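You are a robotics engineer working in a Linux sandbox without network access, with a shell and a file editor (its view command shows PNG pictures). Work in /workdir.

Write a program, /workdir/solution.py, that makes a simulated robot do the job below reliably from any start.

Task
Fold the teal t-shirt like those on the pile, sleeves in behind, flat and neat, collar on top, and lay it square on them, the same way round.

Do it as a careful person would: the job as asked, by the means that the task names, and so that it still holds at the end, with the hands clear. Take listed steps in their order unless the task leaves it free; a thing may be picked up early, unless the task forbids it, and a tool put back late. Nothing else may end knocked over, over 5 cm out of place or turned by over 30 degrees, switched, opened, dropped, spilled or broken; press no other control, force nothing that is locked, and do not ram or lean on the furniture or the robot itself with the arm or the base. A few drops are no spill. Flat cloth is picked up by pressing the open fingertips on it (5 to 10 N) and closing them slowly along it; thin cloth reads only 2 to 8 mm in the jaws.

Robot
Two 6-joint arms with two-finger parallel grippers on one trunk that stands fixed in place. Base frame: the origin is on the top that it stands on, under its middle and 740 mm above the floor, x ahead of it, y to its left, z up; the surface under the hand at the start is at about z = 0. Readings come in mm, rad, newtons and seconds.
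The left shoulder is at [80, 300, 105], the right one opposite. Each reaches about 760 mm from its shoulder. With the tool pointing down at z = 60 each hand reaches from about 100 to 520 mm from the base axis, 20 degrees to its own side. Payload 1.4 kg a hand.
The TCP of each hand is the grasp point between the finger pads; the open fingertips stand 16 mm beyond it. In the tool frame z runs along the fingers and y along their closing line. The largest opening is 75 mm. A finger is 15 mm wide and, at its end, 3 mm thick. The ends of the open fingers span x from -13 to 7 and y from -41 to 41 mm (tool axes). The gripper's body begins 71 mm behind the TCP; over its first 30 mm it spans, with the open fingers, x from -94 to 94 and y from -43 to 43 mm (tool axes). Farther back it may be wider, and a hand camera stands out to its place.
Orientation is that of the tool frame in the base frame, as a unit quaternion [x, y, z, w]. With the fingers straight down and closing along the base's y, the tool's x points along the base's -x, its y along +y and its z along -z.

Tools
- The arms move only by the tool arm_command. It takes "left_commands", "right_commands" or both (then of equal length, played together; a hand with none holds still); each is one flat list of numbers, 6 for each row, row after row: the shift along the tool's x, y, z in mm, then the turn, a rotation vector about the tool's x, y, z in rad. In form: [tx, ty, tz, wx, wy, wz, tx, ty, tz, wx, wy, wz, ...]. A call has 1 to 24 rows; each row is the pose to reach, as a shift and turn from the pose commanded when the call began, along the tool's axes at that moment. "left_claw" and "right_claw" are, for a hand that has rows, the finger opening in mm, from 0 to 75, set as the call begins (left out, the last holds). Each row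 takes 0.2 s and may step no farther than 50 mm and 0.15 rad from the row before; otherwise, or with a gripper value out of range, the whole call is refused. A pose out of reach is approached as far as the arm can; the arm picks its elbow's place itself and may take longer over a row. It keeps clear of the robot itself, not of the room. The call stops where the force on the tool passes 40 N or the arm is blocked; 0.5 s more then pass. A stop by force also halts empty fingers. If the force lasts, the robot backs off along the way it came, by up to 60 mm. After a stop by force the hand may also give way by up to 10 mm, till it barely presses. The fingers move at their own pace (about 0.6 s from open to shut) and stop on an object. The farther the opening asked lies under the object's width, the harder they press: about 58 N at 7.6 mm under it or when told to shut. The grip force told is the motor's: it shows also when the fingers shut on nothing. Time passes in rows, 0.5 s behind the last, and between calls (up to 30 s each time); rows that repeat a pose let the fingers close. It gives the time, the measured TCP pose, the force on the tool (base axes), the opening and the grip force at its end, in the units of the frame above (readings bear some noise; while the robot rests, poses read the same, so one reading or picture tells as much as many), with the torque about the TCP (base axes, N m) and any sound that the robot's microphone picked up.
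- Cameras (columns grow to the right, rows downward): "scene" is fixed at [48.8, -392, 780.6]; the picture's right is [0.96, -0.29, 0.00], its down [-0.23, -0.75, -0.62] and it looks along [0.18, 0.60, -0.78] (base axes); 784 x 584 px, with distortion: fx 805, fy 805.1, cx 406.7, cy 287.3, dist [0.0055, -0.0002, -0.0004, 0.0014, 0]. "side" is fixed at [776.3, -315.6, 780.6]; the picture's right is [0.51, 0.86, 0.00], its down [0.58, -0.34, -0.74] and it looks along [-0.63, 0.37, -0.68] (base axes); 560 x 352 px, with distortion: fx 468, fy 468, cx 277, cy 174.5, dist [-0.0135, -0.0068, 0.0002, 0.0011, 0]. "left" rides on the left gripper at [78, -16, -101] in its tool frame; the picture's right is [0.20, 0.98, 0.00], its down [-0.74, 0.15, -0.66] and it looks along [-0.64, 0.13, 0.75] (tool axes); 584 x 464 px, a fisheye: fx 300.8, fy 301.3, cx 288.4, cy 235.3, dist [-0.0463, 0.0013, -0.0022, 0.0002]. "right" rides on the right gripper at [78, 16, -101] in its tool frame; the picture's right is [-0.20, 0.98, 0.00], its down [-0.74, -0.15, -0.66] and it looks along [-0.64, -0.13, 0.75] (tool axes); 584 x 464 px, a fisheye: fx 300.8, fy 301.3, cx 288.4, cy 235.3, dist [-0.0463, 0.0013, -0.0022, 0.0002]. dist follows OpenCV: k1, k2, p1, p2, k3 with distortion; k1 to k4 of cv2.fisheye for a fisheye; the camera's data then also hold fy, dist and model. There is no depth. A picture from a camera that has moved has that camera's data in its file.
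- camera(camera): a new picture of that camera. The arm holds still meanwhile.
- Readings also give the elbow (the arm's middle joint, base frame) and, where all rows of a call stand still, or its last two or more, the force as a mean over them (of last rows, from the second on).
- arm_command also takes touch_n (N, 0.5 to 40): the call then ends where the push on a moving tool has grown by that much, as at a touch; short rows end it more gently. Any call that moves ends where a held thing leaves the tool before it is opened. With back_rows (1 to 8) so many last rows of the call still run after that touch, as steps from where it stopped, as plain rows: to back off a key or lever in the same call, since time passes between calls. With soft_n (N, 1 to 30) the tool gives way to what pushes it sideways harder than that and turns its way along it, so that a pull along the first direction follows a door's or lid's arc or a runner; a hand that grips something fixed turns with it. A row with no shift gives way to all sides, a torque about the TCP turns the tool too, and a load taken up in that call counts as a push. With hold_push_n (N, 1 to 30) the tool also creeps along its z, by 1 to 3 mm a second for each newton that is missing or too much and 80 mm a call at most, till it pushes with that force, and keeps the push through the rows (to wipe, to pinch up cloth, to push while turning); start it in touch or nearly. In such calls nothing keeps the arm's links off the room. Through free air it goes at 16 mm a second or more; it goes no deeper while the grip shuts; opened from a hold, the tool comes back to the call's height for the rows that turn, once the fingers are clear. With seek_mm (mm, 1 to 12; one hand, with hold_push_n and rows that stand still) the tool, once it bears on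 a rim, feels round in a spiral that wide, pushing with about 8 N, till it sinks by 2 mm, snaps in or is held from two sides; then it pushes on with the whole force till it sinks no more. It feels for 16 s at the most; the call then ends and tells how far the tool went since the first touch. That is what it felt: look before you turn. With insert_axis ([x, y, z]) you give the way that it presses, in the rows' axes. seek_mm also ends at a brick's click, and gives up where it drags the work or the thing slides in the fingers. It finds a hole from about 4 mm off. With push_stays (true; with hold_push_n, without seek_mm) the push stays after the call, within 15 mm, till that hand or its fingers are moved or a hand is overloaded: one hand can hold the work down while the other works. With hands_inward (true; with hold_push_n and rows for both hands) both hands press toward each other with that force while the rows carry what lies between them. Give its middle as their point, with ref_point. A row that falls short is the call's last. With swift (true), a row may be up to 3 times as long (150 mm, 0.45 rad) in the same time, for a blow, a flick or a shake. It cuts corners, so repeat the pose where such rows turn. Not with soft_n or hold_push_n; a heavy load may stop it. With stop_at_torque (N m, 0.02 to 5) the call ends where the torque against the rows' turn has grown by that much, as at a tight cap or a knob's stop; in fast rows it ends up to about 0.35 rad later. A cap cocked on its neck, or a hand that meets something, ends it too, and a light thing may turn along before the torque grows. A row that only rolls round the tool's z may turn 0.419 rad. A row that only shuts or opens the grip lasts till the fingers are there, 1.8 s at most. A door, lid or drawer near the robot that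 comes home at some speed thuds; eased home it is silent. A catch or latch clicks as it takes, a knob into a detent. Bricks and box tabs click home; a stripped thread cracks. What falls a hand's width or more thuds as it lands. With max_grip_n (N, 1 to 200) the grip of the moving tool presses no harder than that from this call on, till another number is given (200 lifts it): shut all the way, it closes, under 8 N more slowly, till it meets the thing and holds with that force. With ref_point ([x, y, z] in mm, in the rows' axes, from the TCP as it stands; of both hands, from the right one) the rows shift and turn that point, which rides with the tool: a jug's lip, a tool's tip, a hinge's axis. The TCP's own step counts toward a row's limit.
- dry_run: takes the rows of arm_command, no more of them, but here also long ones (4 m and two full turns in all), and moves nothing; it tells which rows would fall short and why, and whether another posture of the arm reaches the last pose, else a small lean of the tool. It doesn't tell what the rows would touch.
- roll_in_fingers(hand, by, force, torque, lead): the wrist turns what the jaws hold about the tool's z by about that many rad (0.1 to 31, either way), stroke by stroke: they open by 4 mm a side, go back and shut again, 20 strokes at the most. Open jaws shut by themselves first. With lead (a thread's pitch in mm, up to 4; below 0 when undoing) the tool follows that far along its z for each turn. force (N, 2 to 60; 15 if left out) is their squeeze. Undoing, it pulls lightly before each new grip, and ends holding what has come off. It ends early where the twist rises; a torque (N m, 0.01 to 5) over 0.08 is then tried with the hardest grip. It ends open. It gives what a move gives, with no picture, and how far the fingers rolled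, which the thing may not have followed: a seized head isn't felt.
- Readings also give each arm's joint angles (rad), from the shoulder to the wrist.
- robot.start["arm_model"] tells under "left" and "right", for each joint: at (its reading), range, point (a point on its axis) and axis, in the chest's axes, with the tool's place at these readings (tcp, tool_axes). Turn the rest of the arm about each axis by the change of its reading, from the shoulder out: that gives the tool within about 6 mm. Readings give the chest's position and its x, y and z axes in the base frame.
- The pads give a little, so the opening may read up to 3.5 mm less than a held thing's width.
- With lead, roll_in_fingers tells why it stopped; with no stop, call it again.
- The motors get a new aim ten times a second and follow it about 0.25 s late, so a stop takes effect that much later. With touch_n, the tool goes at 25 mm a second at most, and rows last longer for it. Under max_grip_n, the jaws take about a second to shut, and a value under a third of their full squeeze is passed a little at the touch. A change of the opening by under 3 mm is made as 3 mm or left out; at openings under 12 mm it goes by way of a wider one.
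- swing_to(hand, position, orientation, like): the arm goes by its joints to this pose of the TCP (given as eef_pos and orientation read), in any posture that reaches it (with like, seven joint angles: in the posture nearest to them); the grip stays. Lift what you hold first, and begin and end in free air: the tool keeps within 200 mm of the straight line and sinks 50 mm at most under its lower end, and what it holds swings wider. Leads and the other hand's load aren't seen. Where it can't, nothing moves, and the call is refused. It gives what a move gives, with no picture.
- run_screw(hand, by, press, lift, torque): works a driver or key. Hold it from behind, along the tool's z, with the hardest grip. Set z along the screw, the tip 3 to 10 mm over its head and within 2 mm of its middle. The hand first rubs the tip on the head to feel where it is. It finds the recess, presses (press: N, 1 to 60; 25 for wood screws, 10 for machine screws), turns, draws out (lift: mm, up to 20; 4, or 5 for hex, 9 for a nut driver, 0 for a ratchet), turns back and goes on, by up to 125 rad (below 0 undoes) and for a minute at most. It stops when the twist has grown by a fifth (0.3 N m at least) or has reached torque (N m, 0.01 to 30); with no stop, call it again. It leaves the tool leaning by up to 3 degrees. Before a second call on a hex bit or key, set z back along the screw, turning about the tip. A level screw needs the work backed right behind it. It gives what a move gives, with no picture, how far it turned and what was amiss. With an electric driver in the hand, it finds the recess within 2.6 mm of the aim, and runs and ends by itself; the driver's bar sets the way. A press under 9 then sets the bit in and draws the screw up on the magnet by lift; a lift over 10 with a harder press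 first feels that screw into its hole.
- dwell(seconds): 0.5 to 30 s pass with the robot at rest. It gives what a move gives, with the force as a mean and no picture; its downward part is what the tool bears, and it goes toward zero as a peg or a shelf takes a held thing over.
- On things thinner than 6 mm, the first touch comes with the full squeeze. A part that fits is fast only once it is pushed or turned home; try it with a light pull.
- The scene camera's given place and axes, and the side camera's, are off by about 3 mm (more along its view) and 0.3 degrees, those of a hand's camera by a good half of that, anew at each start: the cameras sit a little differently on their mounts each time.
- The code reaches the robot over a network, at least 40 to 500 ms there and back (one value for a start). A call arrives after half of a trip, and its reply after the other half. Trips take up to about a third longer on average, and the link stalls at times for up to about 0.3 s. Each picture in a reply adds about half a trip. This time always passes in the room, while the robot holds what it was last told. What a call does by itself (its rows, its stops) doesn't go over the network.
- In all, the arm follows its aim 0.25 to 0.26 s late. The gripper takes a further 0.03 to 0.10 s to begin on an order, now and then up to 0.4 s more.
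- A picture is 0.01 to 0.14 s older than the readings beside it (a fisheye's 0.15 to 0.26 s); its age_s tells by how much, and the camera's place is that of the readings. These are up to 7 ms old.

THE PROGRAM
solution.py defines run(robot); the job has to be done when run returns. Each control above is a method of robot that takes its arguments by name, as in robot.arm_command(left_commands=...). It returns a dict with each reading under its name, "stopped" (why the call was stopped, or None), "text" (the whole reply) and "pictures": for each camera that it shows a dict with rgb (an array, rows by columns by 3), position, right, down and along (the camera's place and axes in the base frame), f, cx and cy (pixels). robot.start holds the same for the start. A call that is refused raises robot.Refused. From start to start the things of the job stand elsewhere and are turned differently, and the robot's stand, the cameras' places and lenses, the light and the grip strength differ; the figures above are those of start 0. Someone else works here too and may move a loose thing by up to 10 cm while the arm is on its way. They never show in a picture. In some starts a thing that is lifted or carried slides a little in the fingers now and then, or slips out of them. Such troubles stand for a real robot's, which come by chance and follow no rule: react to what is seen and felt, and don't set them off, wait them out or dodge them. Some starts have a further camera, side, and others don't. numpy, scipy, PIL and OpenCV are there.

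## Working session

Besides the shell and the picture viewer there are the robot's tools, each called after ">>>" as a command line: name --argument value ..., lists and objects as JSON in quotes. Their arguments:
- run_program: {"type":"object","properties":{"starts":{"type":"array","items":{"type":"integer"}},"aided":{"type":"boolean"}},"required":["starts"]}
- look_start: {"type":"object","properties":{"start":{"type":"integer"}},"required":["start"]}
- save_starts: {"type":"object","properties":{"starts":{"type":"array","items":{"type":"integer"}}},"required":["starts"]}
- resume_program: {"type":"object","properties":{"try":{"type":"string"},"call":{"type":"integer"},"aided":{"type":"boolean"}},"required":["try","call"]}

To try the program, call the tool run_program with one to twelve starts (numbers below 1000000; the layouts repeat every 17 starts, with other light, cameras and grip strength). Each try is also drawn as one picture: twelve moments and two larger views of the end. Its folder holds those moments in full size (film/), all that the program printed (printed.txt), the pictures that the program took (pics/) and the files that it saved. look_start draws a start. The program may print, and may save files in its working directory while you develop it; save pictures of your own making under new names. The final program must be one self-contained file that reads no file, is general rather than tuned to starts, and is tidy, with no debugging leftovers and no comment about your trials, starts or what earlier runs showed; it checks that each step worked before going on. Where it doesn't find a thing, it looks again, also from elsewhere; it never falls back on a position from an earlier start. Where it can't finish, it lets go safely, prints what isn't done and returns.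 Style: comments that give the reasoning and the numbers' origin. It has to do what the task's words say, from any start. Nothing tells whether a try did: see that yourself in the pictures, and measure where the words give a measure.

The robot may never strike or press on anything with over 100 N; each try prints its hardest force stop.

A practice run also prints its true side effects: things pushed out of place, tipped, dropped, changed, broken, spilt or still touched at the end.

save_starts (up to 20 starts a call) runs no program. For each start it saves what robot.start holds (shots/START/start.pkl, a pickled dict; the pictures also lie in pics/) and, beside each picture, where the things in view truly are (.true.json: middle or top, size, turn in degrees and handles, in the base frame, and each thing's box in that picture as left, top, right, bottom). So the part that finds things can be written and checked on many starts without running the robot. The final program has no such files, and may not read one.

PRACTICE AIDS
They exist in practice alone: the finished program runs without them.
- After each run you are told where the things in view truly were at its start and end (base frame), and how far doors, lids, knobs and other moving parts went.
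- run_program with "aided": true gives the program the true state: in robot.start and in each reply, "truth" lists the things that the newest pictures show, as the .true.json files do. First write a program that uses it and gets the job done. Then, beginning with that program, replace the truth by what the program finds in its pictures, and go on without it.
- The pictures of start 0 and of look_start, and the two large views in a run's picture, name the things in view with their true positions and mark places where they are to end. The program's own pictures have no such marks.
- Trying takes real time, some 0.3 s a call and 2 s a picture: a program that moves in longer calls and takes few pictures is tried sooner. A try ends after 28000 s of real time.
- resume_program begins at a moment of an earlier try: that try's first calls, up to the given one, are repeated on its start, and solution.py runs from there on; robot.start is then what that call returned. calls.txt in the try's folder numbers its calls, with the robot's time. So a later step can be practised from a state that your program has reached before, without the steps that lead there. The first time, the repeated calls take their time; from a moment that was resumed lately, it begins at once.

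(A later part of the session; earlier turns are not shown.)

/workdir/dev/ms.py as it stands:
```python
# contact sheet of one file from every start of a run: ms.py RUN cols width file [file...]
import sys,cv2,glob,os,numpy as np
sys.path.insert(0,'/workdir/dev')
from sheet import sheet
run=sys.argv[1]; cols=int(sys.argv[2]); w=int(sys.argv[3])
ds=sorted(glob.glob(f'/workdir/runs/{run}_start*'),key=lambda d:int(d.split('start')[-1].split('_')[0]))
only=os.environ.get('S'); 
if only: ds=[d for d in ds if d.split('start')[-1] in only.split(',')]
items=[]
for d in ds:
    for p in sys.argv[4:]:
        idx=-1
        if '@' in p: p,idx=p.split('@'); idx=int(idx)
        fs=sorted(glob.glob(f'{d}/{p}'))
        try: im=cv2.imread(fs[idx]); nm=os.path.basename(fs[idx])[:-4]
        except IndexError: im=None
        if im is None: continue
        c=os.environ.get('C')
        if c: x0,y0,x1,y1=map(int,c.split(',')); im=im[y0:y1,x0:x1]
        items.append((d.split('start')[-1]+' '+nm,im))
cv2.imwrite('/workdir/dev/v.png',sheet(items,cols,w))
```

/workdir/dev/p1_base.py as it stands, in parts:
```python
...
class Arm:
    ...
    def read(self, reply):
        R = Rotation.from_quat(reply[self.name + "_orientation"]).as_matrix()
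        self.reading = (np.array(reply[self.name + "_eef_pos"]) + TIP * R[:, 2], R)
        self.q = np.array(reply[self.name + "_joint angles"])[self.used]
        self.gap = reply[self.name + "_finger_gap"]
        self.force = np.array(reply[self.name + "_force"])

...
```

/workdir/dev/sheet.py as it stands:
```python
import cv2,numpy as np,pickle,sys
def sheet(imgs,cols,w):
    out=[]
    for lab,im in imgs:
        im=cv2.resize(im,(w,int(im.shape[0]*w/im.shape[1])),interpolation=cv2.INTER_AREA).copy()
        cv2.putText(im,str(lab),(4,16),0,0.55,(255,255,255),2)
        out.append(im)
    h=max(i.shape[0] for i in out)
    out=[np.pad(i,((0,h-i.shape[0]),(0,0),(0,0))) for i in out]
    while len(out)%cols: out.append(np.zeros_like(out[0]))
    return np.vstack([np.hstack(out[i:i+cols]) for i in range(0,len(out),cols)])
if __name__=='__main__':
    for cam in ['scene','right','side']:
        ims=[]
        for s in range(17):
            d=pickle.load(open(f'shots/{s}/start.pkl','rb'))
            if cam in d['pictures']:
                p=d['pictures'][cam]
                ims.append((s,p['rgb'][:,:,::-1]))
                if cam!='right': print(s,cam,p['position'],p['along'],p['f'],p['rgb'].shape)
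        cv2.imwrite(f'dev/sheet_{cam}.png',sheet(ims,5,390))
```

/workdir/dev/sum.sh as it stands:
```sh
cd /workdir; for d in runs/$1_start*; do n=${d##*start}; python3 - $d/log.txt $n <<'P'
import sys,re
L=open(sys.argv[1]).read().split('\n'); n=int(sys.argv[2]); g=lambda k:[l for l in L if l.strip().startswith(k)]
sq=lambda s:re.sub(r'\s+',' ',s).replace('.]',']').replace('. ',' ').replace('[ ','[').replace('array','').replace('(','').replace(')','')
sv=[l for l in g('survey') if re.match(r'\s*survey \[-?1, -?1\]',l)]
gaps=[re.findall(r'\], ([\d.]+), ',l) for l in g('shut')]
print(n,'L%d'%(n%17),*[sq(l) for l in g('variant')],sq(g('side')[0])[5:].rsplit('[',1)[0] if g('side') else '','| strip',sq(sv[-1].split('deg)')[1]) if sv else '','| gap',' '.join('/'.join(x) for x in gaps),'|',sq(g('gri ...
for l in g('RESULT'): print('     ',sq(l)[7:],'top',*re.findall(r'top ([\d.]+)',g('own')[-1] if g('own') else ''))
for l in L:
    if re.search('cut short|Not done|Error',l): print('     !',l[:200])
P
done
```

View /workdir/dev/v.png

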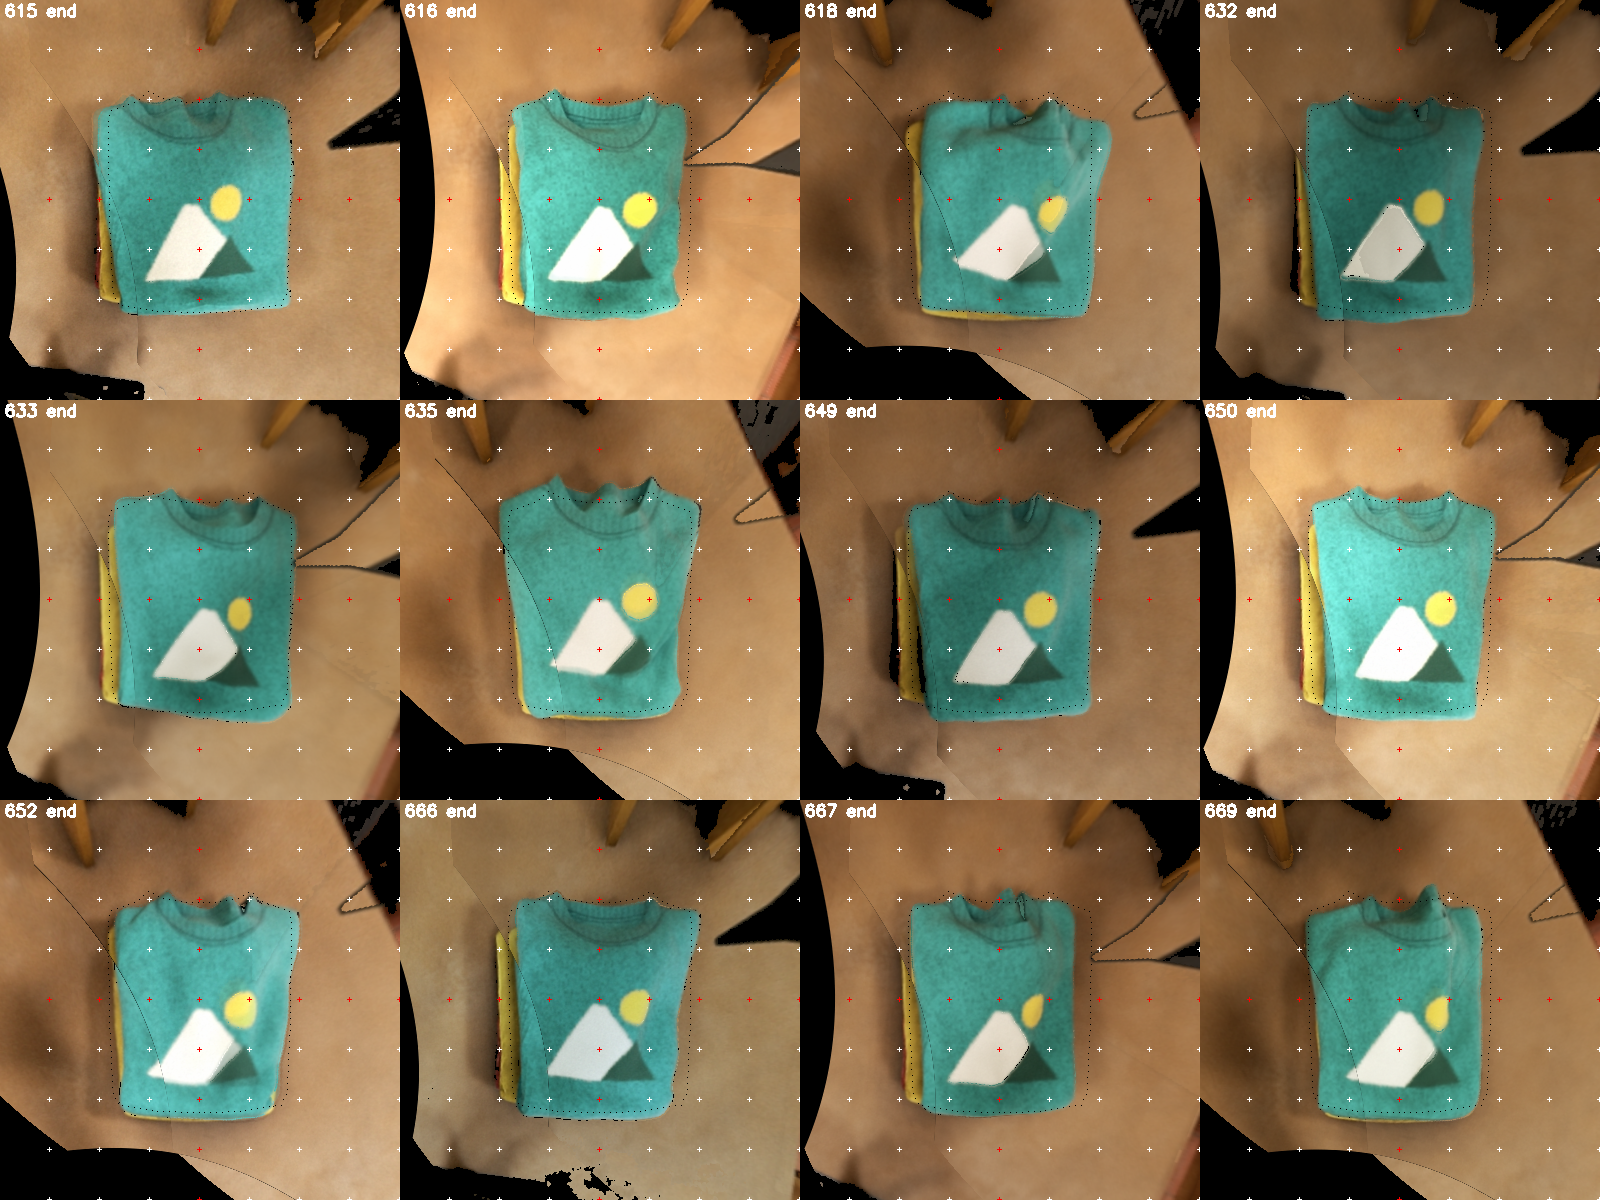

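View /workdir/runs/032_start633/film.png

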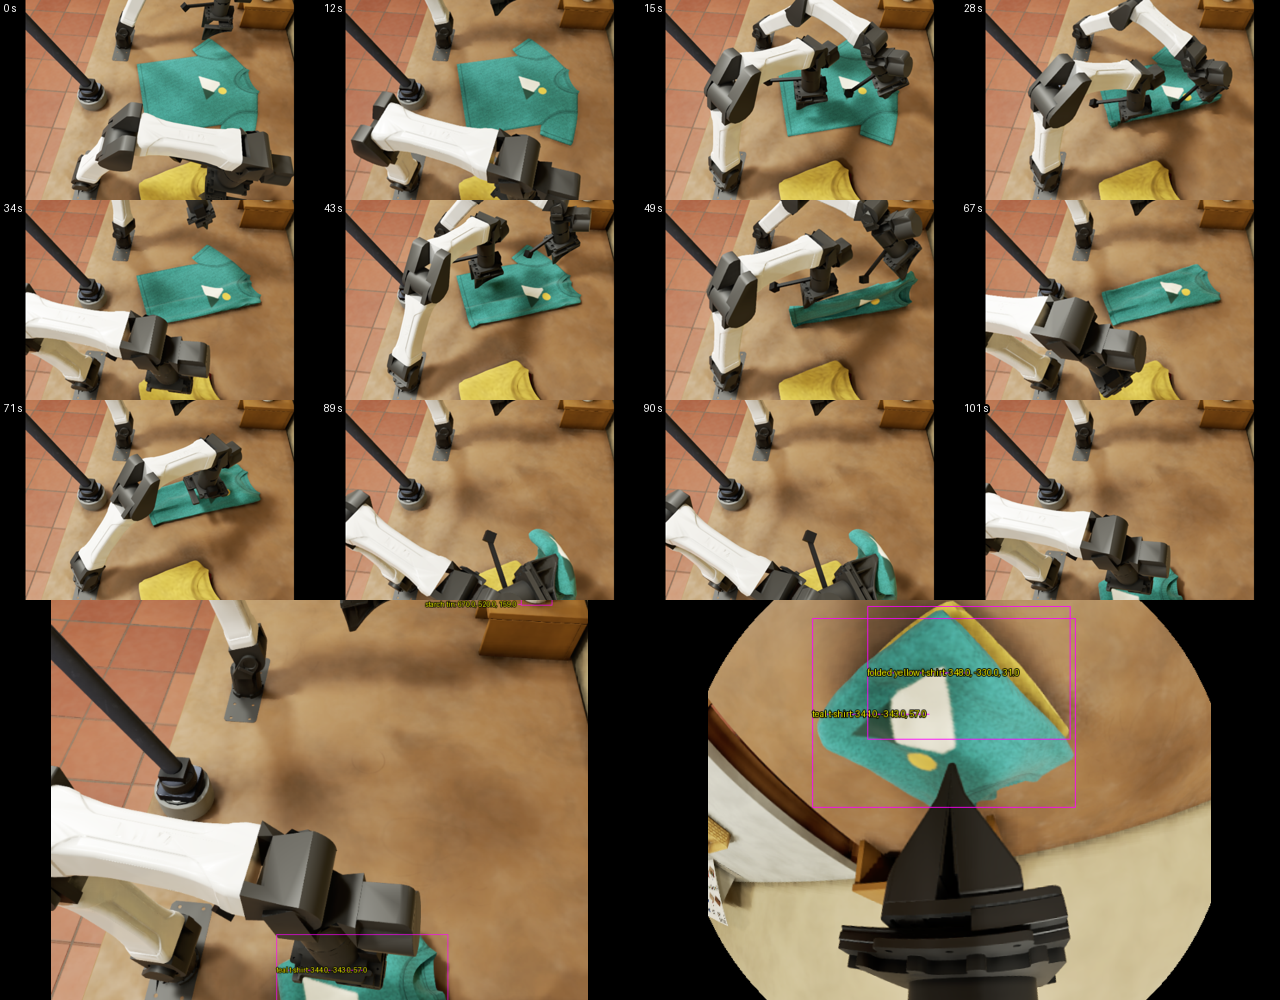

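```bash
cd /workdir/runs/032_start633; ls film; cat log.txt | cut -c1-260
```

```text
00_0s.png
01_12s.png
02_15s.png
03_28s.png
04_34s.png
05_43s.png
06_49s.png
07_67s.png
08_71s.png
09_89s.png
10_90s.png
11_101s.png
variant 1
shirt (180, 27, 15.2 deg) 90.16932 95.7
  pile (350, -332, 24.5 deg) 83.43126 78.8 [32.4 42.5]
  pile (349, -335, 24.6 deg) 87.09129 97.9 [14.7 31.6]
side -1 [  0. -30.] 5.0 [76. 91.] 11.5
 plan True [('right', 4, [248.0, -34.0, 3.0], 13, 0), ('left', 37, [575.0, 40.0, 3.0], 13, 36)]
  hover 1.2 85.8 1322
   shut [('right', [-1.0, -1.0, 0.0], 3.7, 8.5), ('left', [3.0, -4.0, -2.0], 3.4, 8.1)]
   down [('right', [1.0, -0.0, 0.0], 3.7), ('left', [-1.0, 5.0, 3.0], 3.4)] 28.5
  survey [-1] (204, -32, 20.4 deg) 81.13846 83.2 [array([-69., -81.])]
  survey [] (171, 52, 19.9 deg) 36.134274 45.4 []
   own [[-2, 165], [0, 2], [368, -32], [343, 251]] z [8, 4, 1, 4] neck [423   6] top 20.0 pile [  31. -330.] None [229.  36.]
side 1 [0. 0.] 0.0 [76.  97.6] 38.8
 plan True [('right', 2, [224.0, 57.0, 3.0], 24, 0), ('left', 18, [531.0, 194.0, 3.0], 24, 20)]
  hover 8.7 90.7 1398
   shut [('right', [0.0, -1.0, 1.0], 3.1, 8.6), ('left', [-3.0, -2.0, -4.0], 2.9, 7.7)]
   down [('right', [1.0, -3.0, -0.0], 3.1), ('left', [2.0, -4.0, 1.0], 2.8)] 51.3
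  survey [-1, 1] (197, -29, 22.3 deg) 82.99035 85.8 [array([-70., -89.]), array([71., 97.])]
  survey [-1] (220, -69, 24.5 deg) 18.891813 50.9 [array([-25., -59.])]
   own [[14, 0], [13, -5], [375, -47], [369, -40]] z [6, 1, 1, 9] neck [430  -2] top 26.0 pile [  26. -336.] None [238.  -1.]
  pile (350, -334, 24.4 deg) 86.15452 98.6 [14.8 31.5]
carry (197, -29, 22.8 deg) 68.0
 plan True [('right', 4, [382.0, 55.0, 5.0], -67, 6)]
   grip flip -1 pitch -6 60 80 80 80 80 70 40 30
  hover 6.7 76.5 978
   shut [('right', [-2.0, -3.0, -3.0], 6.1, 10.1)]
  over [3.7 4.9] -0.3 78.8 613
   down [('right', [2.0, -0.0, 0.0], 4.7)] 93.8
   own [[55, -4], [65, -17], [51, -8], [65, -45]] z [52, 57, 59, 67] neck [102 -24] top 79.0 pile [0. 4.] None [-9. -6.]
RESULT [-127.5  -99.5] [116.  85.] near [[-113.0, -93.0], [-107.0, 73.0]] turn -0.3 match 87.7 out 0 98.8
The shirt lies folded on the pile.
```

>>> run_program --starts '[620,637,654,671,625,642,659,676,628,645,662,679]' --aided true

```text
start 620: the program ran to its end; ended at 120 s after 66 calls; force stops 0; side effects: none; picture: runs/033_start620/film.png
truly, at the start (base frame, mm): teal t-shirt middle [397.0, 91.0, 2.0], its own corners (two of the hem, then the upper outer ends) [[159.0, 248.0, 2.0], [172.0, -84.0, 2.0], [522.0, -156.0, 3.0], [502.0, 348.0, 3.0]], the middle of its top edge [600.0, 99.0, 2.0], 100% lying open; folded yellow t-shirt middle [352.0, -386.0, 31.0], turned -68.0 degrees; folded red t-shirt middle [365.0, -389.0, 10.0], turned -70.0 degrees; button tin middle [670.0, -460.0, 146.0], turned -90.0 degrees; starch tin middle [670.0, 520.0, 159.0], turned -90.0 degrees; soap tin middle [670.0, 650.0, 139.0], turned -90.0 degrees
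truly, at the end (base frame, mm): teal t-shirt middle [347.0, -383.0, 57.0], its own corners (two of the hem, then the upper outer ends) [[421.0, -302.0, 43.0], [420.0, -376.0, 53.0], [394.0, -362.0, 52.0], [364.0, -298.0, 43.0]], the middle of its top edge [450.0, -359.0, 43.0], 30% lying open; folded yellow t-shirt middle [352.0, -386.0, 31.0], turned -68.0 degrees; folded red t-shirt middle [365.0, -389.0, 10.0], turned -70.0 degrees; button tin middle [670.0, -460.0, 146.0], turned -90.0 degrees; starch tin middle [670.0, 520.0, 159.0], turned -90.0 degrees

start 637: the program ran to its end; ended at 120 s after 74 calls; force stops 0; side effects: none; picture: runs/033_start637/film.png
truly, at the start (base frame, mm): teal t-shirt middle [397.0, 91.0, 2.0], its own corners (two of the hem, then the upper outer ends) [[159.0, 248.0, 2.0], [172.0, -84.0, 2.0], [522.0, -156.0, 3.0], [502.0, 348.0, 3.0]], the middle of its top edge [600.0, 99.0, 2.0], 100% lying open; folded yellow t-shirt middle [352.0, -386.0, 31.0], turned -68.0 degrees; folded red t-shirt middle [365.0, -389.0, 10.0], turned -70.0 degrees; button tin middle [670.0, -460.0, 146.0], turned -90.0 degrees; starch tin middle [670.0, 520.0, 159.0], turned -90.0 degrees; soap tin middle [670.0, 650.0, 139.0], turned -90.0 degrees
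truly, at the end (base frame, mm): teal t-shirt middle [346.0, -390.0, 64.0], its own corners (two of the hem, then the upper outer ends) [[374.0, -366.0, 44.0], [384.0, -376.0, 43.0], [394.0, -371.0, 55.0], [430.0, -390.0, 51.0]], the middle of its top edge [458.0, -359.0, 76.0], 24% lying open; folded yellow t-shirt middle [352.0, -386.0, 31.0], turned -68.0 degrees; folded red t-shirt middle [365.0, -389.0, 10.0], turned -70.0 degrees; button tin middle [670.0, -460.0, 146.0], turned -90.0 degrees; starch tin middle [670.0, 520.0, 159.0], turned -90.0 degrees

start 654: the program ran to its end; ended at 117 s after 66 calls; force stops 0; side effects: none; picture: runs/033_start654/film.png
truly, at the start (base frame, mm): teal t-shirt middle [397.0, 91.0, 2.0], its own corners (two of the hem, then the upper outer ends) [[159.0, 248.0, 2.0], [172.0, -84.0, 2.0], [522.0, -156.0, 3.0], [502.0, 348.0, 3.0]], the middle of its top edge [600.0, 99.0, 2.0], 100% lying open; folded yellow t-shirt middle [352.0, -386.0, 31.0], turned -68.0 degrees; folded red t-shirt middle [365.0, -389.0, 10.0], turned -70.0 degrees; button tin middle [670.0, -460.0, 146.0], turned -90.0 degrees; starch tin middle [670.0, 520.0, 159.0], turned -90.0 degrees; soap tin middle [670.0, 650.0, 139.0], turned -90.0 degrees
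truly, at the end (base frame, mm): teal t-shirt middle [334.0, -386.0, 58.0], its own corners (two of the hem, then the upper outer ends) [[387.0, -373.0, 47.0], [387.0, -345.0, 48.0], [403.0, -345.0, 43.0], [418.0, -410.0, 51.0]], the middle of its top edge [446.0, -341.0, 43.0], 26% lying open; folded yellow t-shirt middle [352.0, -386.0, 31.0], turned -68.0 degrees; folded red t-shirt middle [365.0, -389.0, 10.0], turned -70.0 degrees; button tin middle [670.0, -460.0, 146.0], turned -90.0 degrees

start 671: the program ran to its end; ended at 114 s after 66 calls; force stops 0; side effects: none; picture: runs/033_start671/film.png
truly, at the start (base frame, mm): teal t-shirt middle [397.0, 91.0, 2.0], its own corners (two of the hem, then the upper outer ends) [[159.0, 248.0, 2.0], [172.0, -84.0, 2.0], [522.0, -156.0, 3.0], [502.0, 348.0, 3.0]], the middle of its top edge [600.0, 99.0, 2.0], 100% lying open; folded yellow t-shirt middle [352.0, -386.0, 31.0], turned -68.0 degrees; folded red t-shirt middle [365.0, -389.0, 10.0], turned -70.0 degrees; button tin middle [670.0, -460.0, 146.0], turned -90.0 degrees; starch tin middle [670.0, 520.0, 159.0], turned -90.0 degrees; soap tin middle [670.0, 650.0, 139.0], turned -90.0 degrees
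truly, at the end (base frame, mm): teal t-shirt middle [339.0, -393.0, 58.0], its own corners (two of the hem, then the upper outer ends) [[409.0, -385.0, 49.0], [386.0, -353.0, 54.0], [394.0, -340.0, 52.0], [410.0, -415.0, 62.0]], the middle of its top edge [442.0, -358.0, 57.0], 25% lying open; folded yellow t-shirt middle [352.0, -386.0, 31.0], turned -68.0 degrees; folded red t-shirt middle [365.0, -389.0, 10.0], turned -70.0 degrees; starch tin middle [670.0, 520.0, 159.0], turned -90.0 degrees

start 625: the program ran to its end; ended at 114 s after 65 calls; force stops 0; side effects: none; picture: runs/033_start625/film.png
truly, at the start (base frame, mm): teal t-shirt middle [337.0, 104.0, 2.0], its own corners (two of the hem, then the upper outer ends) [[53.0, 81.0, 2.0], [269.0, -172.0, 2.0], [588.0, -14.0, 3.0], [261.0, 370.0, 3.0]], the middle of its top edge [491.0, 236.0, 2.0], 100% lying open; folded yellow t-shirt middle [475.0, -335.0, 31.0], turned -13.0 degrees; folded red t-shirt middle [487.0, -330.0, 10.0], turned -16.0 degrees
truly, at the end (base frame, mm): teal t-shirt middle [484.0, -343.0, 58.0], its own corners (two of the hem, then the upper outer ends) [[492.0, -275.0, 49.0], [493.0, -273.0, 51.0], [451.0, -286.0, 53.0], [550.0, -299.0, 55.0]], the middle of its top edge [553.0, -254.0, 43.0], 25% lying open; folded yellow t-shirt middle [475.0, -335.0, 31.0], turned -13.0 degrees; folded red t-shirt middle [487.0, -330.0, 10.0], turned -16.0 degrees

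start 642: the program ran to its end; ended at 125 s after 65 calls; force stops 0; side effects: none; picture: runs/033_start642/film.png
truly, at the start (base frame, mm): teal t-shirt middle [337.0, 104.0, 2.0], its own corners (two of the hem, then the upper outer ends) [[53.0, 81.0, 2.0], [269.0, -172.0, 2.0], [588.0, -14.0, 3.0], [261.0, 370.0, 3.0]], the middle of its top edge [491.0, 236.0, 2.0], 100% lying open; folded yellow t-shirt middle [475.0, -335.0, 31.0], turned -13.0 degrees; folded red t-shirt middle [487.0, -330.0, 10.0], turned -16.0 degrees; starch tin middle [177.0, 559.0, 159.0], turned -45.0 degrees
truly, at the end (base frame, mm): teal t-shirt middle [479.0, -344.0, 60.0], its own corners (two of the hem, then the upper outer ends) [[474.0, -311.0, 52.0], [485.0, -295.0, 45.0], [497.0, -279.0, 49.0], [536.0, -286.0, 66.0]], the middle of its top edge [497.0, -230.0, 43.0], 27% lying open; folded yellow t-shirt middle [475.0, -335.0, 31.0], turned -13.0 degrees; folded red t-shirt middle [487.0, -330.0, 10.0], turned -16.0 degrees; starch tin middle [177.0, 559.0, 159.0], turned -45.0 degrees; soap tin middle [85.0, 651.0, 139.0], turned -45.0 degrees

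start 659: the program ran to its end; ended at 100 s after 69 calls; force stops 0; side effects: none; picture: runs/033_start659/film.png
truly, at the start (base frame, mm): teal t-shirt middle [337.0, 104.0, 2.0], its own corners (two of the hem, then the upper outer ends) [[53.0, 81.0, 2.0], [269.0, -172.0, 2.0], [588.0, -14.0, 3.0], [261.0, 370.0, 3.0]], the middle of its top edge [491.0, 236.0, 2.0], 100% lying open; folded yellow t-shirt middle [475.0, -335.0, 31.0], turned -13.0 degrees; folded red t-shirt middle [487.0, -330.0, 10.0], turned -16.0 degrees; starch tin middle [177.0, 559.0, 159.0], turned -45.0 degrees
truly, at the end (base frame, mm): teal t-shirt middle [482.0, -342.0, 58.0], its own corners (two of the hem, then the upper outer ends) [[518.0, -296.0, 48.0], [489.0, -275.0, 44.0], [480.0, -264.0, 43.0], [542.0, -284.0, 63.0]], the middle of its top edge [519.0, -229.0, 42.0], 25% lying open; folded yellow t-shirt middle [475.0, -335.0, 31.0], turned -13.0 degrees; folded red t-shirt middle [487.0, -330.0, 10.0], turned -16.0 degrees; starch tin middle [177.0, 559.0, 159.0], turned -45.0 degrees; soap tin middle [85.0, 651.0, 139.0], turned -45.0 degrees

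start 676: the program ran to its end; ended at 130 s after 65 calls; force stops 0; side effects: none; picture: runs/033_start676/film.png
truly, at the start (base frame, mm): teal t-shirt middle [337.0, 104.0, 2.0], its own corners (two of the hem, then the upper outer ends) [[53.0, 81.0, 2.0], [269.0, -172.0, 2.0], [588.0, -14.0, 3.0], [261.0, 370.0, 3.0]], the middle of its top edge [491.0, 236.0, 2.0], 100% lying open; folded yellow t-shirt middle [475.0, -335.0, 31.0], turned -13.0 degrees; folded red t-shirt middle [487.0, -330.0, 10.0], turned -16.0 degrees
truly, at the end (base frame, mm): teal t-shirt middle [476.0, -346.0, 59.0], its own corners (two of the hem, then the upper outer ends) [[497.0, -301.0, 58.0], [444.0, -289.0, 61.0], [470.0, -279.0, 46.0], [524.0, -282.0, 56.0]], the middle of its top edge [517.0, -228.0, 43.0], 27% lying open; folded yellow t-shirt middle [475.0, -335.0, 31.0], turned -13.0 degrees; folded red t-shirt middle [487.0, -330.0, 10.0], turned -16.0 degrees

start 628: the program ran to its end; ended at 110 s after 66 calls; force stops 0; side effects: none; picture: runs/033_start628/film.png
truly, at the start (base frame, mm): teal t-shirt middle [382.0, -27.0, 2.0], its own corners (two of the hem, then the upper outer ends) [[192.0, 185.0, 2.0], [120.0, -140.0, 2.0], [439.0, -298.0, 3.0], [548.0, 194.0, 3.0]], the middle of its top edge [580.0, -71.0, 2.0], 100% lying open; folded yellow t-shirt middle [338.0, -437.0, 31.0], turned -85.0 degrees; folded red t-shirt middle [352.0, -441.0, 10.0], turned -88.0 degrees; soap tin middle [670.0, 500.0, 139.0], turned -90.0 degrees; button tin middle [670.0, -610.0, 146.0], turned -90.0 degrees
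truly, at the end (base frame, mm): teal t-shirt middle [333.0, -450.0, 59.0], its own corners (two of the hem, then the upper outer ends) [[390.0, -436.0, 44.0], [384.0, -457.0, 51.0], [398.0, -422.0, 44.0], [404.0, -484.0, 59.0]], the middle of its top edge [452.0, -439.0, 42.0], 28% lying open; folded yellow t-shirt middle [338.0, -437.0, 31.0], turned -85.0 degrees; folded red t-shirt middle [352.0, -441.0, 10.0], turned -88.0 degrees

start 645: the program ran to its end; ended at 112 s after 66 calls; force stops 0; side effects: none; picture: runs/033_start645/film.png
truly, at the start (base frame, mm): teal t-shirt middle [382.0, -27.0, 2.0], its own corners (two of the hem, then the upper outer ends) [[192.0, 185.0, 2.0], [120.0, -140.0, 2.0], [439.0, -298.0, 3.0], [548.0, 194.0, 3.0]], the middle of its top edge [580.0, -71.0, 2.0], 100% lying open; folded yellow t-shirt middle [338.0, -437.0, 31.0], turned -85.0 degrees; folded red t-shirt middle [352.0, -441.0, 10.0], turned -88.0 degrees; soap tin middle [670.0, 500.0, 139.0], turned -90.0 degrees; button tin middle [670.0, -610.0, 146.0], turned -90.0 degrees
truly, at the end (base frame, mm): teal t-shirt middle [335.0, -455.0, 59.0], its own corners (two of the hem, then the upper outer ends) [[399.0, -457.0, 47.0], [402.0, -441.0, 50.0], [409.0, -448.0, 48.0], [402.0, -492.0, 69.0]], the middle of its top edge [441.0, -479.0, 44.0], 25% lying open; folded yellow t-shirt middle [338.0, -437.0, 31.0], turned -85.0 degrees; folded red t-shirt middle [352.0, -441.0, 10.0], turned -88.0 degrees

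start 662: the program ran to its end; ended at 127 s after 66 calls; force stops 0; side effects: none; picture: runs/033_start662/film.png
truly, at the start (base frame, mm): teal t-shirt middle [382.0, -27.0, 2.0], its own corners (two of the hem, then the upper outer ends) [[192.0, 185.0, 2.0], [120.0, -140.0, 2.0], [439.0, -298.0, 3.0], [548.0, 194.0, 3.0]], the middle of its top edge [580.0, -71.0, 2.0], 100% lying open; folded yellow t-shirt middle [338.0, -437.0, 31.0], turned -85.0 degrees; folded red t-shirt middle [352.0, -441.0, 10.0], turned -88.0 degrees; starch tin middle [670.0, 370.0, 159.0], turned -90.0 degrees; soap tin middle [670.0, 500.0, 139.0], turned -90.0 degrees; button tin middle [670.0, -610.0, 146.0], turned -90.0 degrees
truly, at the end (base frame, mm): teal t-shirt middle [328.0, -443.0, 60.0], its own corners (two of the hem, then the upper outer ends) [[370.0, -403.0, 57.0], [392.0, -440.0, 47.0], [407.0, -415.0, 48.0], [409.0, -464.0, 60.0]], the middle of its top edge [442.0, -426.0, 57.0], 26% lying open; folded yellow t-shirt middle [338.0, -437.0, 31.0], turned -85.0 degrees; folded red t-shirt middle [352.0, -441.0, 10.0], turned -88.0 degrees; starch tin middle [670.0, 370.0, 159.0], turned -90.0 degrees; soap tin middle [670.0, 500.0, 139.0], turned -90.0 degrees

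start 679: the program ran to its end; ended at 111 s after 66 calls; force stops 0; side effects: none; picture: runs/033_start679/film.png
truly, at the start (base frame, mm): teal t-shirt middle [382.0, -27.0, 2.0], its own corners (two of the hem, then the upper outer ends) [[192.0, 185.0, 2.0], [120.0, -140.0, 2.0], [439.0, -298.0, 3.0], [548.0, 194.0, 3.0]], the middle of its top edge [580.0, -71.0, 2.0], 100% lying open; folded yellow t-shirt middle [338.0, -437.0, 31.0], turned -85.0 degrees; folded red t-shirt middle [352.0, -441.0, 10.0], turned -88.0 degrees; starch tin middle [670.0, 370.0, 159.0], turned -90.0 degrees; soap tin middle [670.0, 500.0, 139.0], turned -90.0 degrees; button tin middle [670.0, -610.0, 146.0], turned -90.0 degrees
truly, at the end (base frame, mm): teal t-shirt middle [330.0, -445.0, 58.0], its own corners (two of the hem, then the upper outer ends) [[396.0, -459.0, 57.0], [397.0, -411.0, 57.0], [409.0, -434.0, 54.0], [397.0, -463.0, 66.0]], the middle of its top edge [439.0, -434.0, 50.0], 25% lying open; folded yellow t-shirt middle [338.0, -437.0, 31.0], turned -85.0 degrees; folded red t-shirt middle [352.0, -441.0, 10.0], turned -88.0 degrees; starch tin middle [670.0, 370.0, 159.0], turned -90.0 degrees
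```

```bash
cd /workdir/dev; sh sum.sh 033; python3 ms.py 033 4 400 end.png
```

```text
620 L8 variant 0 -1 [0 -60] 20.0  | strip  87.7664 84.1 [[-77., -95], [75., 95]] | gap 4.4/3.6 3.6/3.7 4.2 |  flip -1 pitch 0 10 30 40 40 40 20 40 40
      [-122.6 -93.2] [116.2 122.2] near [[-107.0, -100.0], [-114.0, 80.0]] turn 2.6 match 65.6 out 25 118.4 top 94.0
     ! Not done: the packet's size is over 25 mm from the pile's; an edge is over 25 mm from the pile's; cloth sticks out of the packet
625 L13 variant 0 -1 [0 -60] 0.0  | strip  84.551025 90.9 [[-72., -89], [69., 91]] | gap 3.7/3.4 4.0/3.7 5.9 |  flip -1 pitch 0 10 20 40 80/-10 80/-5 50/-10 20/-5 20/-5
      [-120.2 -101.2] [116.6 86.8] near [[-106.0, -81.0], [-101.0, 85.0]] turn -6.6 match 83.8 out 0 111.2 top 86.0
628 L16 variant 0 -1 [0 -120] 15.0  | strip  80.488686 90.2 [[-68., -95], [67., 90]] | gap 4.4/3.2 3.0/3.0 4.6 |  flip -1 pitch -6 0 10 30 40 30 20 40 40
      [-124.1 -110.3] [114 90.5] near [[-115.0, -87.0], [-106.0, 72.0]] turn -0.4 match 84.7 out 0 107.6 top 79.0
637 L8 variant 1 -1 [-0 -60] 20.0  | strip  83.00578 88.3 [[-71., -92], [72., 93]] | gap 3.8/3.5 3.8/3.8 4.0 |  flip -1 pitch -6 60 80 80 80 80 70 50 40
      [-123.2 -89.8] [113.1 90.3] near [[-109.0, -88.0], [-109.0, 69.0]] turn 5.9 match 79.4 out 3 117.7 top 101.0
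642 L13 variant 1 -1 [0 -60] 5.0  | strip  88.03094 88.0 [[-71., -89], [70., 88]] | gap 3.6/3.6 3.6/4.2 5.8 |  flip -1 pitch 6 60 80 80 80 80 60/-5 20 20
      [-115.5 -85.5] [116.4 102.4] near [[-112.0, -88.0], [-109.0, 72.0]] turn 5.2 match 86.0 out 0 121.4 top 85.0
645 L16 variant 1 -1 [0 -120] 15.0  | strip  79.31618 87.6 [[-66., -91], [65., 91]] | gap 3.0/3.0 3.8/3.8 6.1 |  flip -1 pitch -6 60 80 80 80 80 70 50 40
      [-121.7 -105.4] [113 70.4] near [[-113.0, -90.0], [-100.0, 69.0]] turn -2.6 match 81.7 out 1 109.8 top 89.0
654 L8 variant 2 -1 [0 -120] 15.0  | strip  76.13229 87.5 [[-58., -86], [60., 87]] | gap 4.4/3.8 3.8/3.8 8.3 |  flip -1 pitch 0 10 20 40 40 40 20 40 40
      [-126.4 -76 ] [110 96.9] near [[-115.0, -73.0], [-117.0, 66.0]] turn 0.7 match 84.6 out 0 114.8 top 81.0
659 L13 variant 2 -1 [0 -60] 5.0  | strip  79.74368 94.2 [[-59., -87], [61., 91]] | gap 3.6/3.0 3.6/3.9 7.8 |  flip -1 pitch 6 10 20 40 70/-5 60/-5 50/-5 20 20
      [-111.3 -94.8] [118.1 88.3] near [[-111.0, -76.0], [-109.0, 66.0]] turn -0.3 match 88.9 out 1 98.0 top 81.0
662 L16 variant 2 -1 [0 -120] 15.0  | strip  79.08635 87.6 [[-53., -93], [54., 92]] | gap 4.1/3.4 3.1/2.7 8.8 |  flip -1 pitch -6 0 10 30 40 30 20 40 40
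      [-123.1 -98.7] [107.8 99.5] near [[-104.0, -70.0], [-108.0, 74.0]] turn 0.4 match 82.6 out 0 124.8 top 88.0
671 L8 variant 3 -1 [-0 -90] 15.0  | strip  81.03332 86.6 [[-62., -89], [62., 86]] | gap 4.6/3.5 3.8/3.8 8.4 |  flip -1 pitch 0 60 80 80 80 80 70 50 40
      [-127 -86.3] [104.8 82 ] near [[-104.0, -71.0], [-104.0, 72.0]] turn -3.8 match 78.7 out 6 112.2 top 94.0
676 L13 variant 3 -1 [0 -60] 5.0  | strip  75.096535 91.9 [[-49., -91], [51., 97]] | gap 4.2/3.6 2.9/3.8 8.4 |  flip -1 pitch 6 60 80 80 80 80 60/-5 20 20
      [-122.7 -84.1] [119.2 88.5] near [[-117.0, -84.0], [-118.0, 61.0]] turn 1.2 match 85.4 out 0 127.0 top 85.0
679 L16 variant 3 -1 [0 -120] 15.0  | strip  77.47078 89.2 [[-50., -98], [49., 92]] | gap 2.9/2.6 3.5/3.8 8.4 |  flip -1 pitch -12 60 80 80 80 80 70 50 40
      [-117.2 -93.2] [110.7 92.3] near [[-109.0, -65.0], [-103.0, 71.0]] turn 1.2 match 82.8 out 0 108.6 top 86.0
```

View /workdir/dev/v.png

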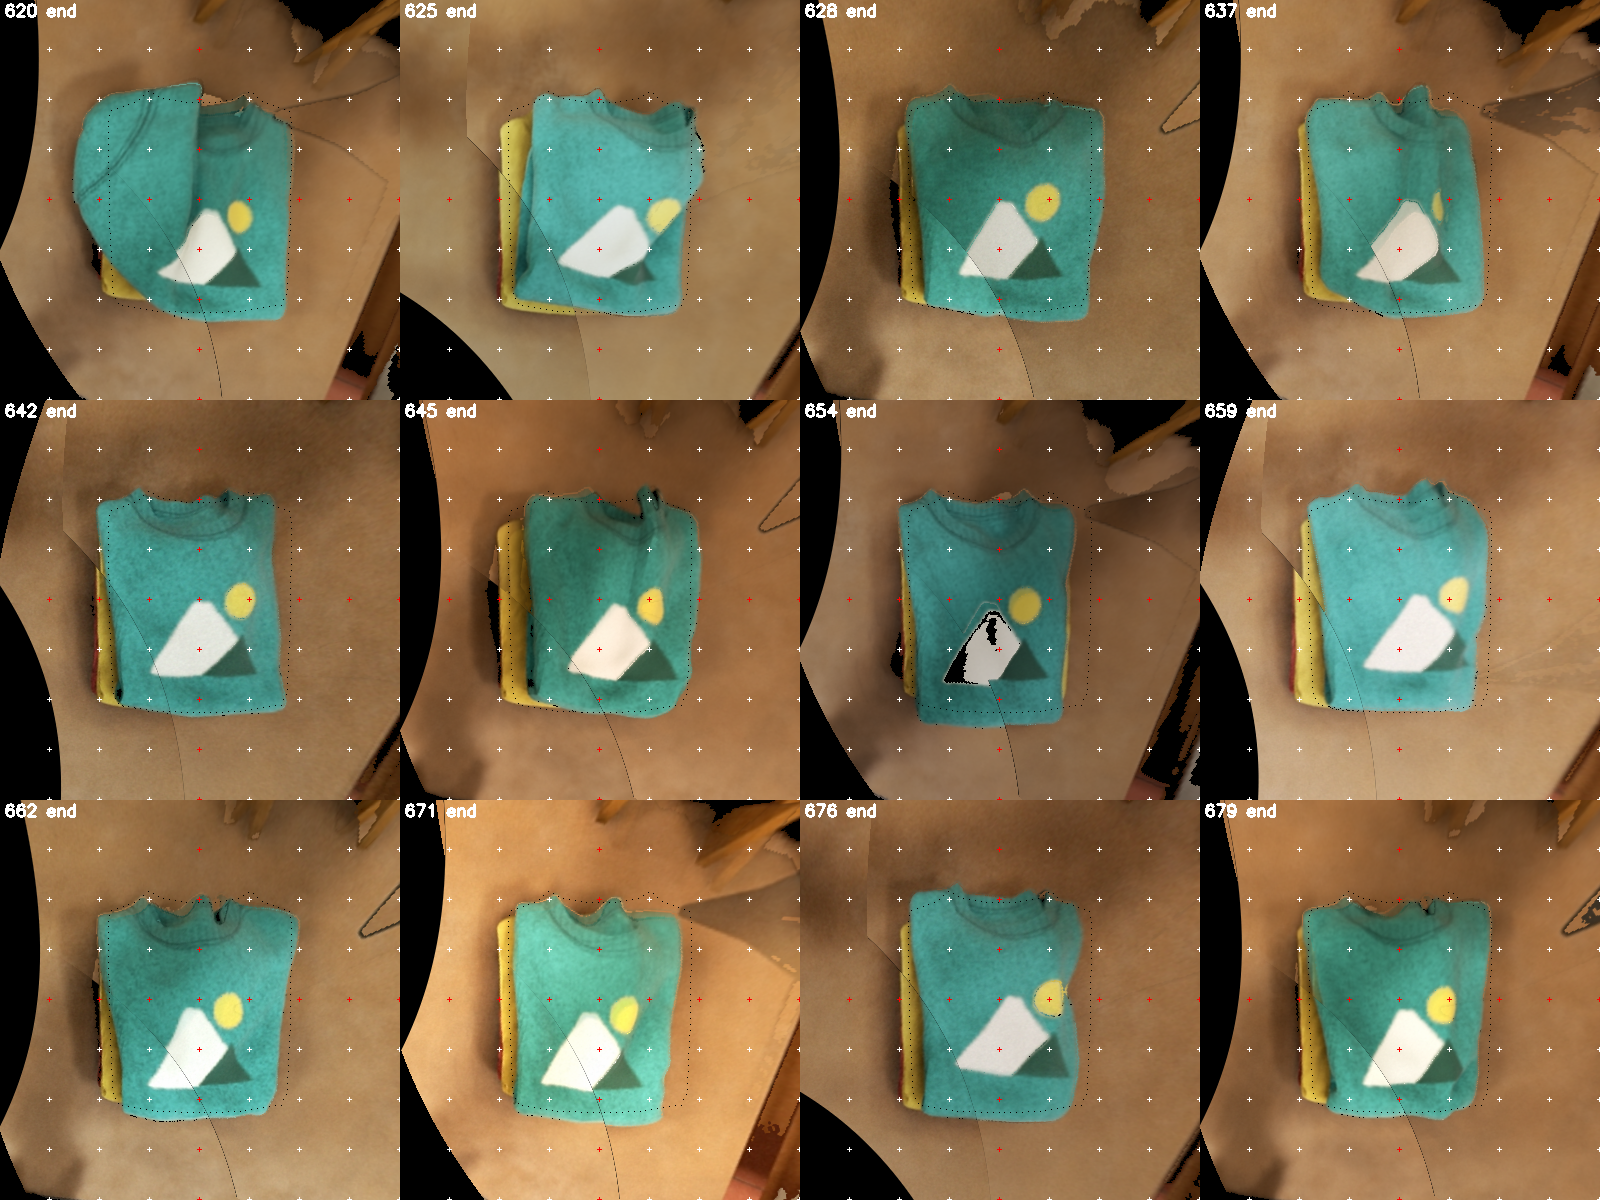

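```bash
cd /workdir; cat > dev/own.sh <<'E'
cd /workdir; for d in runs/$1_start*; do python3 - $d/log.txt ${d##*start} <<'P'
import sys,re
L=open(sys.argv[1]).read().split('\n')
o=[l for l in L if l.strip().startswith('own')]
s=[l for l in L if l.startswith('side')]
out=[]
for l in o:
    c=eval(re.search(r'own (\[\[.*?\]\])',l).group(1)); t=re.search(r'top ([\d.]+)',l).group(1)
    out.append('hem %4d %4d slv R(%3d %4d) L(%3d %4d) top %2.0f'%(c[1][1],c[0][1],*c[2],*c[3],float(t)))
print(sys.argv[2],re.sub(r'\s+','',s[0][5:]).split('[')[1].rstrip(']'),' | '.join(out))
P
done
E
sh dev/own.sh 032; sh dev/own.sh 033; C=130,20,430,540 python3 dev/ms.py 033 6 260 a1.png
```

```text
615 -0.-120.]20.0 hem    1  164 slv R(382    2) L(347  250) top 22 | hem   -7    6 slv R(384  -11) L(367  -29) top 26 | hem  -31    6 slv R( 62   12) L( 61  -33) top 80
616 -0.-60.]5.0 hem    7  162 slv R(373  -22) L(342  251) top 19 | hem    1    0 slv R(374  -25) L(365  -49) top 25 | hem  -13  -14 slv R( 54   17) L( 46  -60) top 83
618 0.0.]0.0 hem   17  164 slv R(378   22) L(349  251) top 24 | hem    3    6 slv R(372   12) L(363  -18) top 28 | hem  -36    8 slv R( 48   11) L( 63  -46) top 91
632 0.-90.]25.0 hem    2  164 slv R(376   -2) L(346  252) top 20 | hem    0  -14 slv R(376    1) L(372  -13) top 28 | hem   15    1 slv R( 51   30) L( 50  -26) top 85
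633 0.-30.]5.0 hem    2  165 slv R(368  -32) L(343  251) top 20 | hem   -5    0 slv R(375  -47) L(369  -40) top 26 | hem  -17   -4 slv R( 51   -8) L( 65  -45) top 79
635 0.-0.]0.0 hem   11  167 slv R(379  -23) L(356  249) top 27 | hem   -2   -5 slv R(379  -37) L(379  -18) top 31 | hem   -8  -10 slv R( 72    5) L( 73  -33) top 81
649 -0.-90.]25.0 hem   22  159 slv R(374   30) L(351  249) top 23 | hem   25  -21 slv R(377   22) L(382  -37) top 31 | hem    3  -22 slv R( 75   17) L( 57  -56) top 78
650 0.-30.]10.0 hem    8  160 slv R(379  -17) L(348  249) top 21 | hem   16  -12 slv R(384  -22) L(376  -43) top 29 | hem    9  -14 slv R( 71    5) L( 55  -59) top 79
652 0.0.]0.0 hem   26  164 slv R(381   -6) L(347  248) top 23 | hem   19  -18 slv R(379  -17) L(371  -36) top 28 | hem    4  -22 slv R( 66    1) L( 45  -50) top 83
666 0.-90.]25.0 hem   34  173 slv R(378   37) L(350  257) top 20 | hem   32  -27 slv R(384   29) L(382  -33) top 26 | hem   24  -31 slv R( 65   40) L( 57  -58) top 78
667 -0.-30.]5.0 hem   33  166 slv R(370  -27) L(345  248) top 19 | hem   37   -9 slv R(376  -39) L(380  -28) top 47 | hem   40   -5 slv R( 53   38) L( 54  -29) top 89
669 0.0.]0.0 hem   33  168 slv R(369  -24) L(351  249) top 22 | hem   33  -19 slv R(364  -37) L(380  -23) top 28 | hem   20  -17 slv R( 47   40) L( 56  -28) top 87
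620 0.-60.]20.0 hem   -7  157 slv R(371  -25) L(342  249) top 21 | hem   -8   23 slv R(372  -33) L(361  -35) top 26 | hem  -19   48 slv R( 49    4) L( 47   74) top 94
625 0.-60.]0.0 hem   -4  160 slv R(355   34) L(350  244) top 21 | hem   -6   -6 slv R(354   24) L(373  -36) top 28 | hem   -5   -5 slv R( 38   33) L( 45  -66) top 86
628 0.-120.]15.0 hem   12  159 slv R(379    6) L(346  249) top 20 | hem    2   -3 slv R(386    0) L(367  -40) top 32 | hem  -20    0 slv R( 62   13) L( 62  -49) top 79
637 -0.-60.]20.0 hem  -10  156 slv R(381  -20) L(348  247) top 23 | hem    2    4 slv R(381  -24) L(372  -45) top 27 | hem   -4    9 slv R( 47   -3) L( 73  -34) top 101
642 0.-60.]5.0 hem   10  164 slv R(374  -31) L(345  255) top 21 | hem   -5    4 slv R(377  -47) L(373  -40) top 29 | hem    3   10 slv R( 58   -6) L( 59  -46) top 85
645 0.-120.]15.0 hem   18  162 slv R(370  -15) L(343  249) top 20 | hem    3  -15 slv R(382  -28) L(370  -40) top 31 | hem   -4  -20 slv R( 71  -12) L( 59  -55) top 89
654 0.-120.]15.0 hem   30  167 slv R(388  -12) L(347  254) top 19 | hem   36    2 slv R(392   -9) L(381  -35) top 25 | hem   23   -3 slv R( 64   16) L( 52  -49) top 81
659 0.-60.]5.0 hem   22  162 slv R(382   -6) L(347  251) top 19 | hem   20  -14 slv R(382    0) L(376  -43) top 29 | hem    1  -31 slv R( 70   12) L( 62  -53) top 81
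662 0.-120.]15.0 hem   19  152 slv R(381    0) L(344  248) top 22 | hem   -5   58 slv R(381  -13) L(376  -23) top 39 | hem   -5   34 slv R( 74   19) L( 70  -30) top 88
671 -0.-90.]15.0 hem   26  166 slv R(386   -3) L(349  251) top 20 | hem   25   -9 slv R(393   -3) L(381  -25) top 36 | hem   17  -22 slv R( 59   25) L( 45  -50) top 94
676 0.-60.]5.0 hem   22  160 slv R(382  -11) L(346  247) top 19 | hem   40  -13 slv R(387  -19) L(376  -18) top 35 | hem   39  -15 slv R( 51   16) L( 59  -38) top 85
679 0.-120.]15.0 hem   21  154 slv R(378  -17) L(341  248) top 20 | hem   33  -24 slv R(384  -25) L(375  -24) top 29 | hem   25  -23 slv R( 74    1) L( 60  -27) top 86
```

View /workdir/dev/v.png

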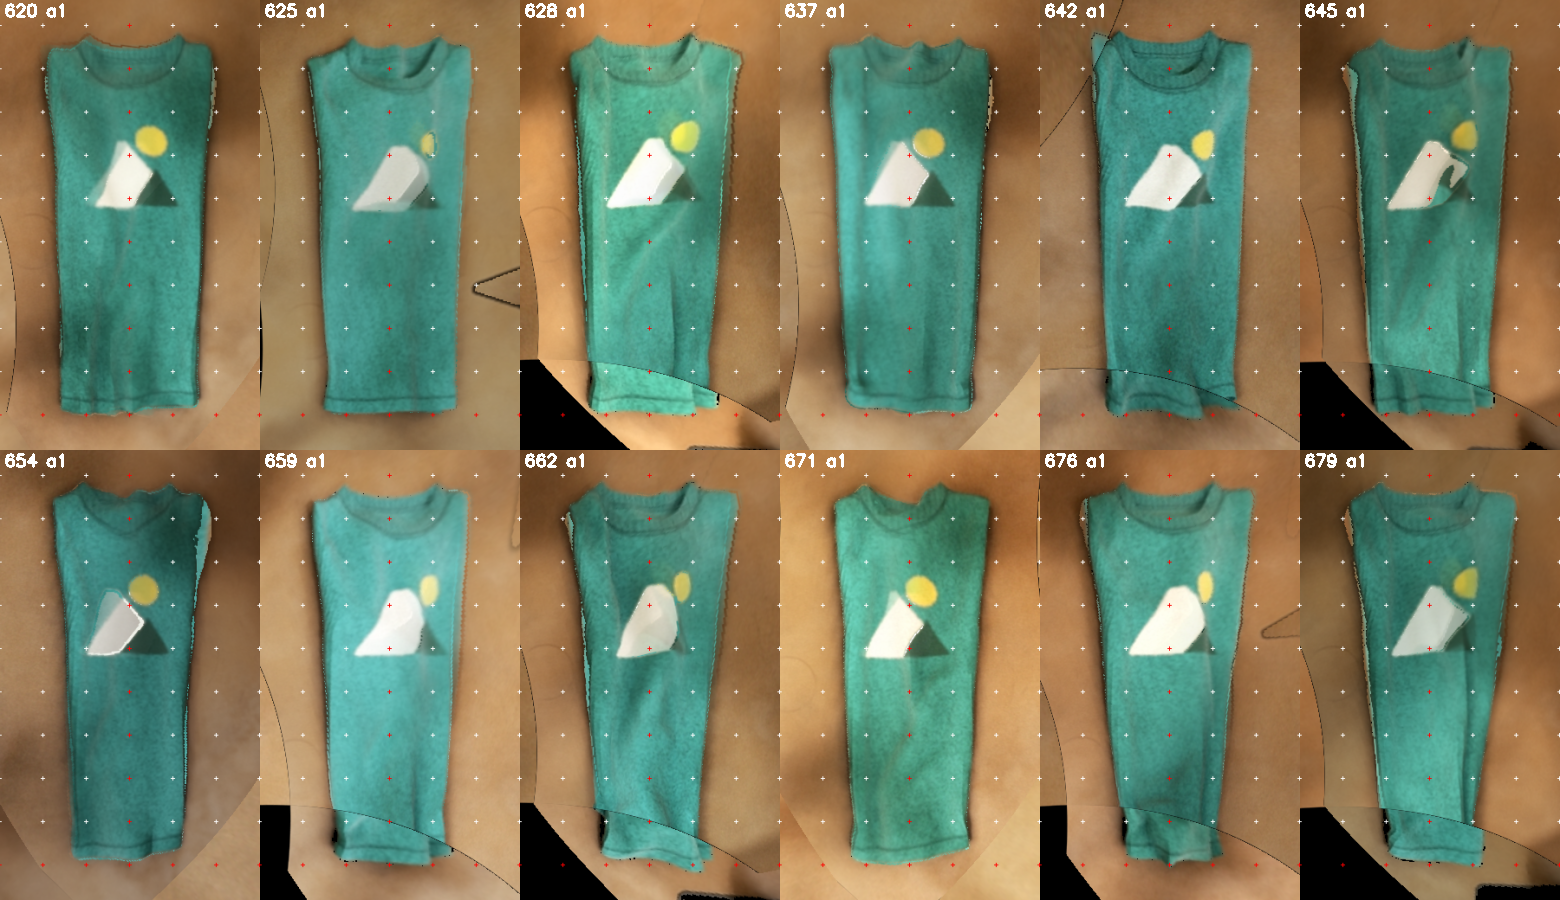

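```bash
cd /workdir; C=10,20,430,540 python3 dev/ms.py 033 4 400 a0.png
```

```text
(no output)
```

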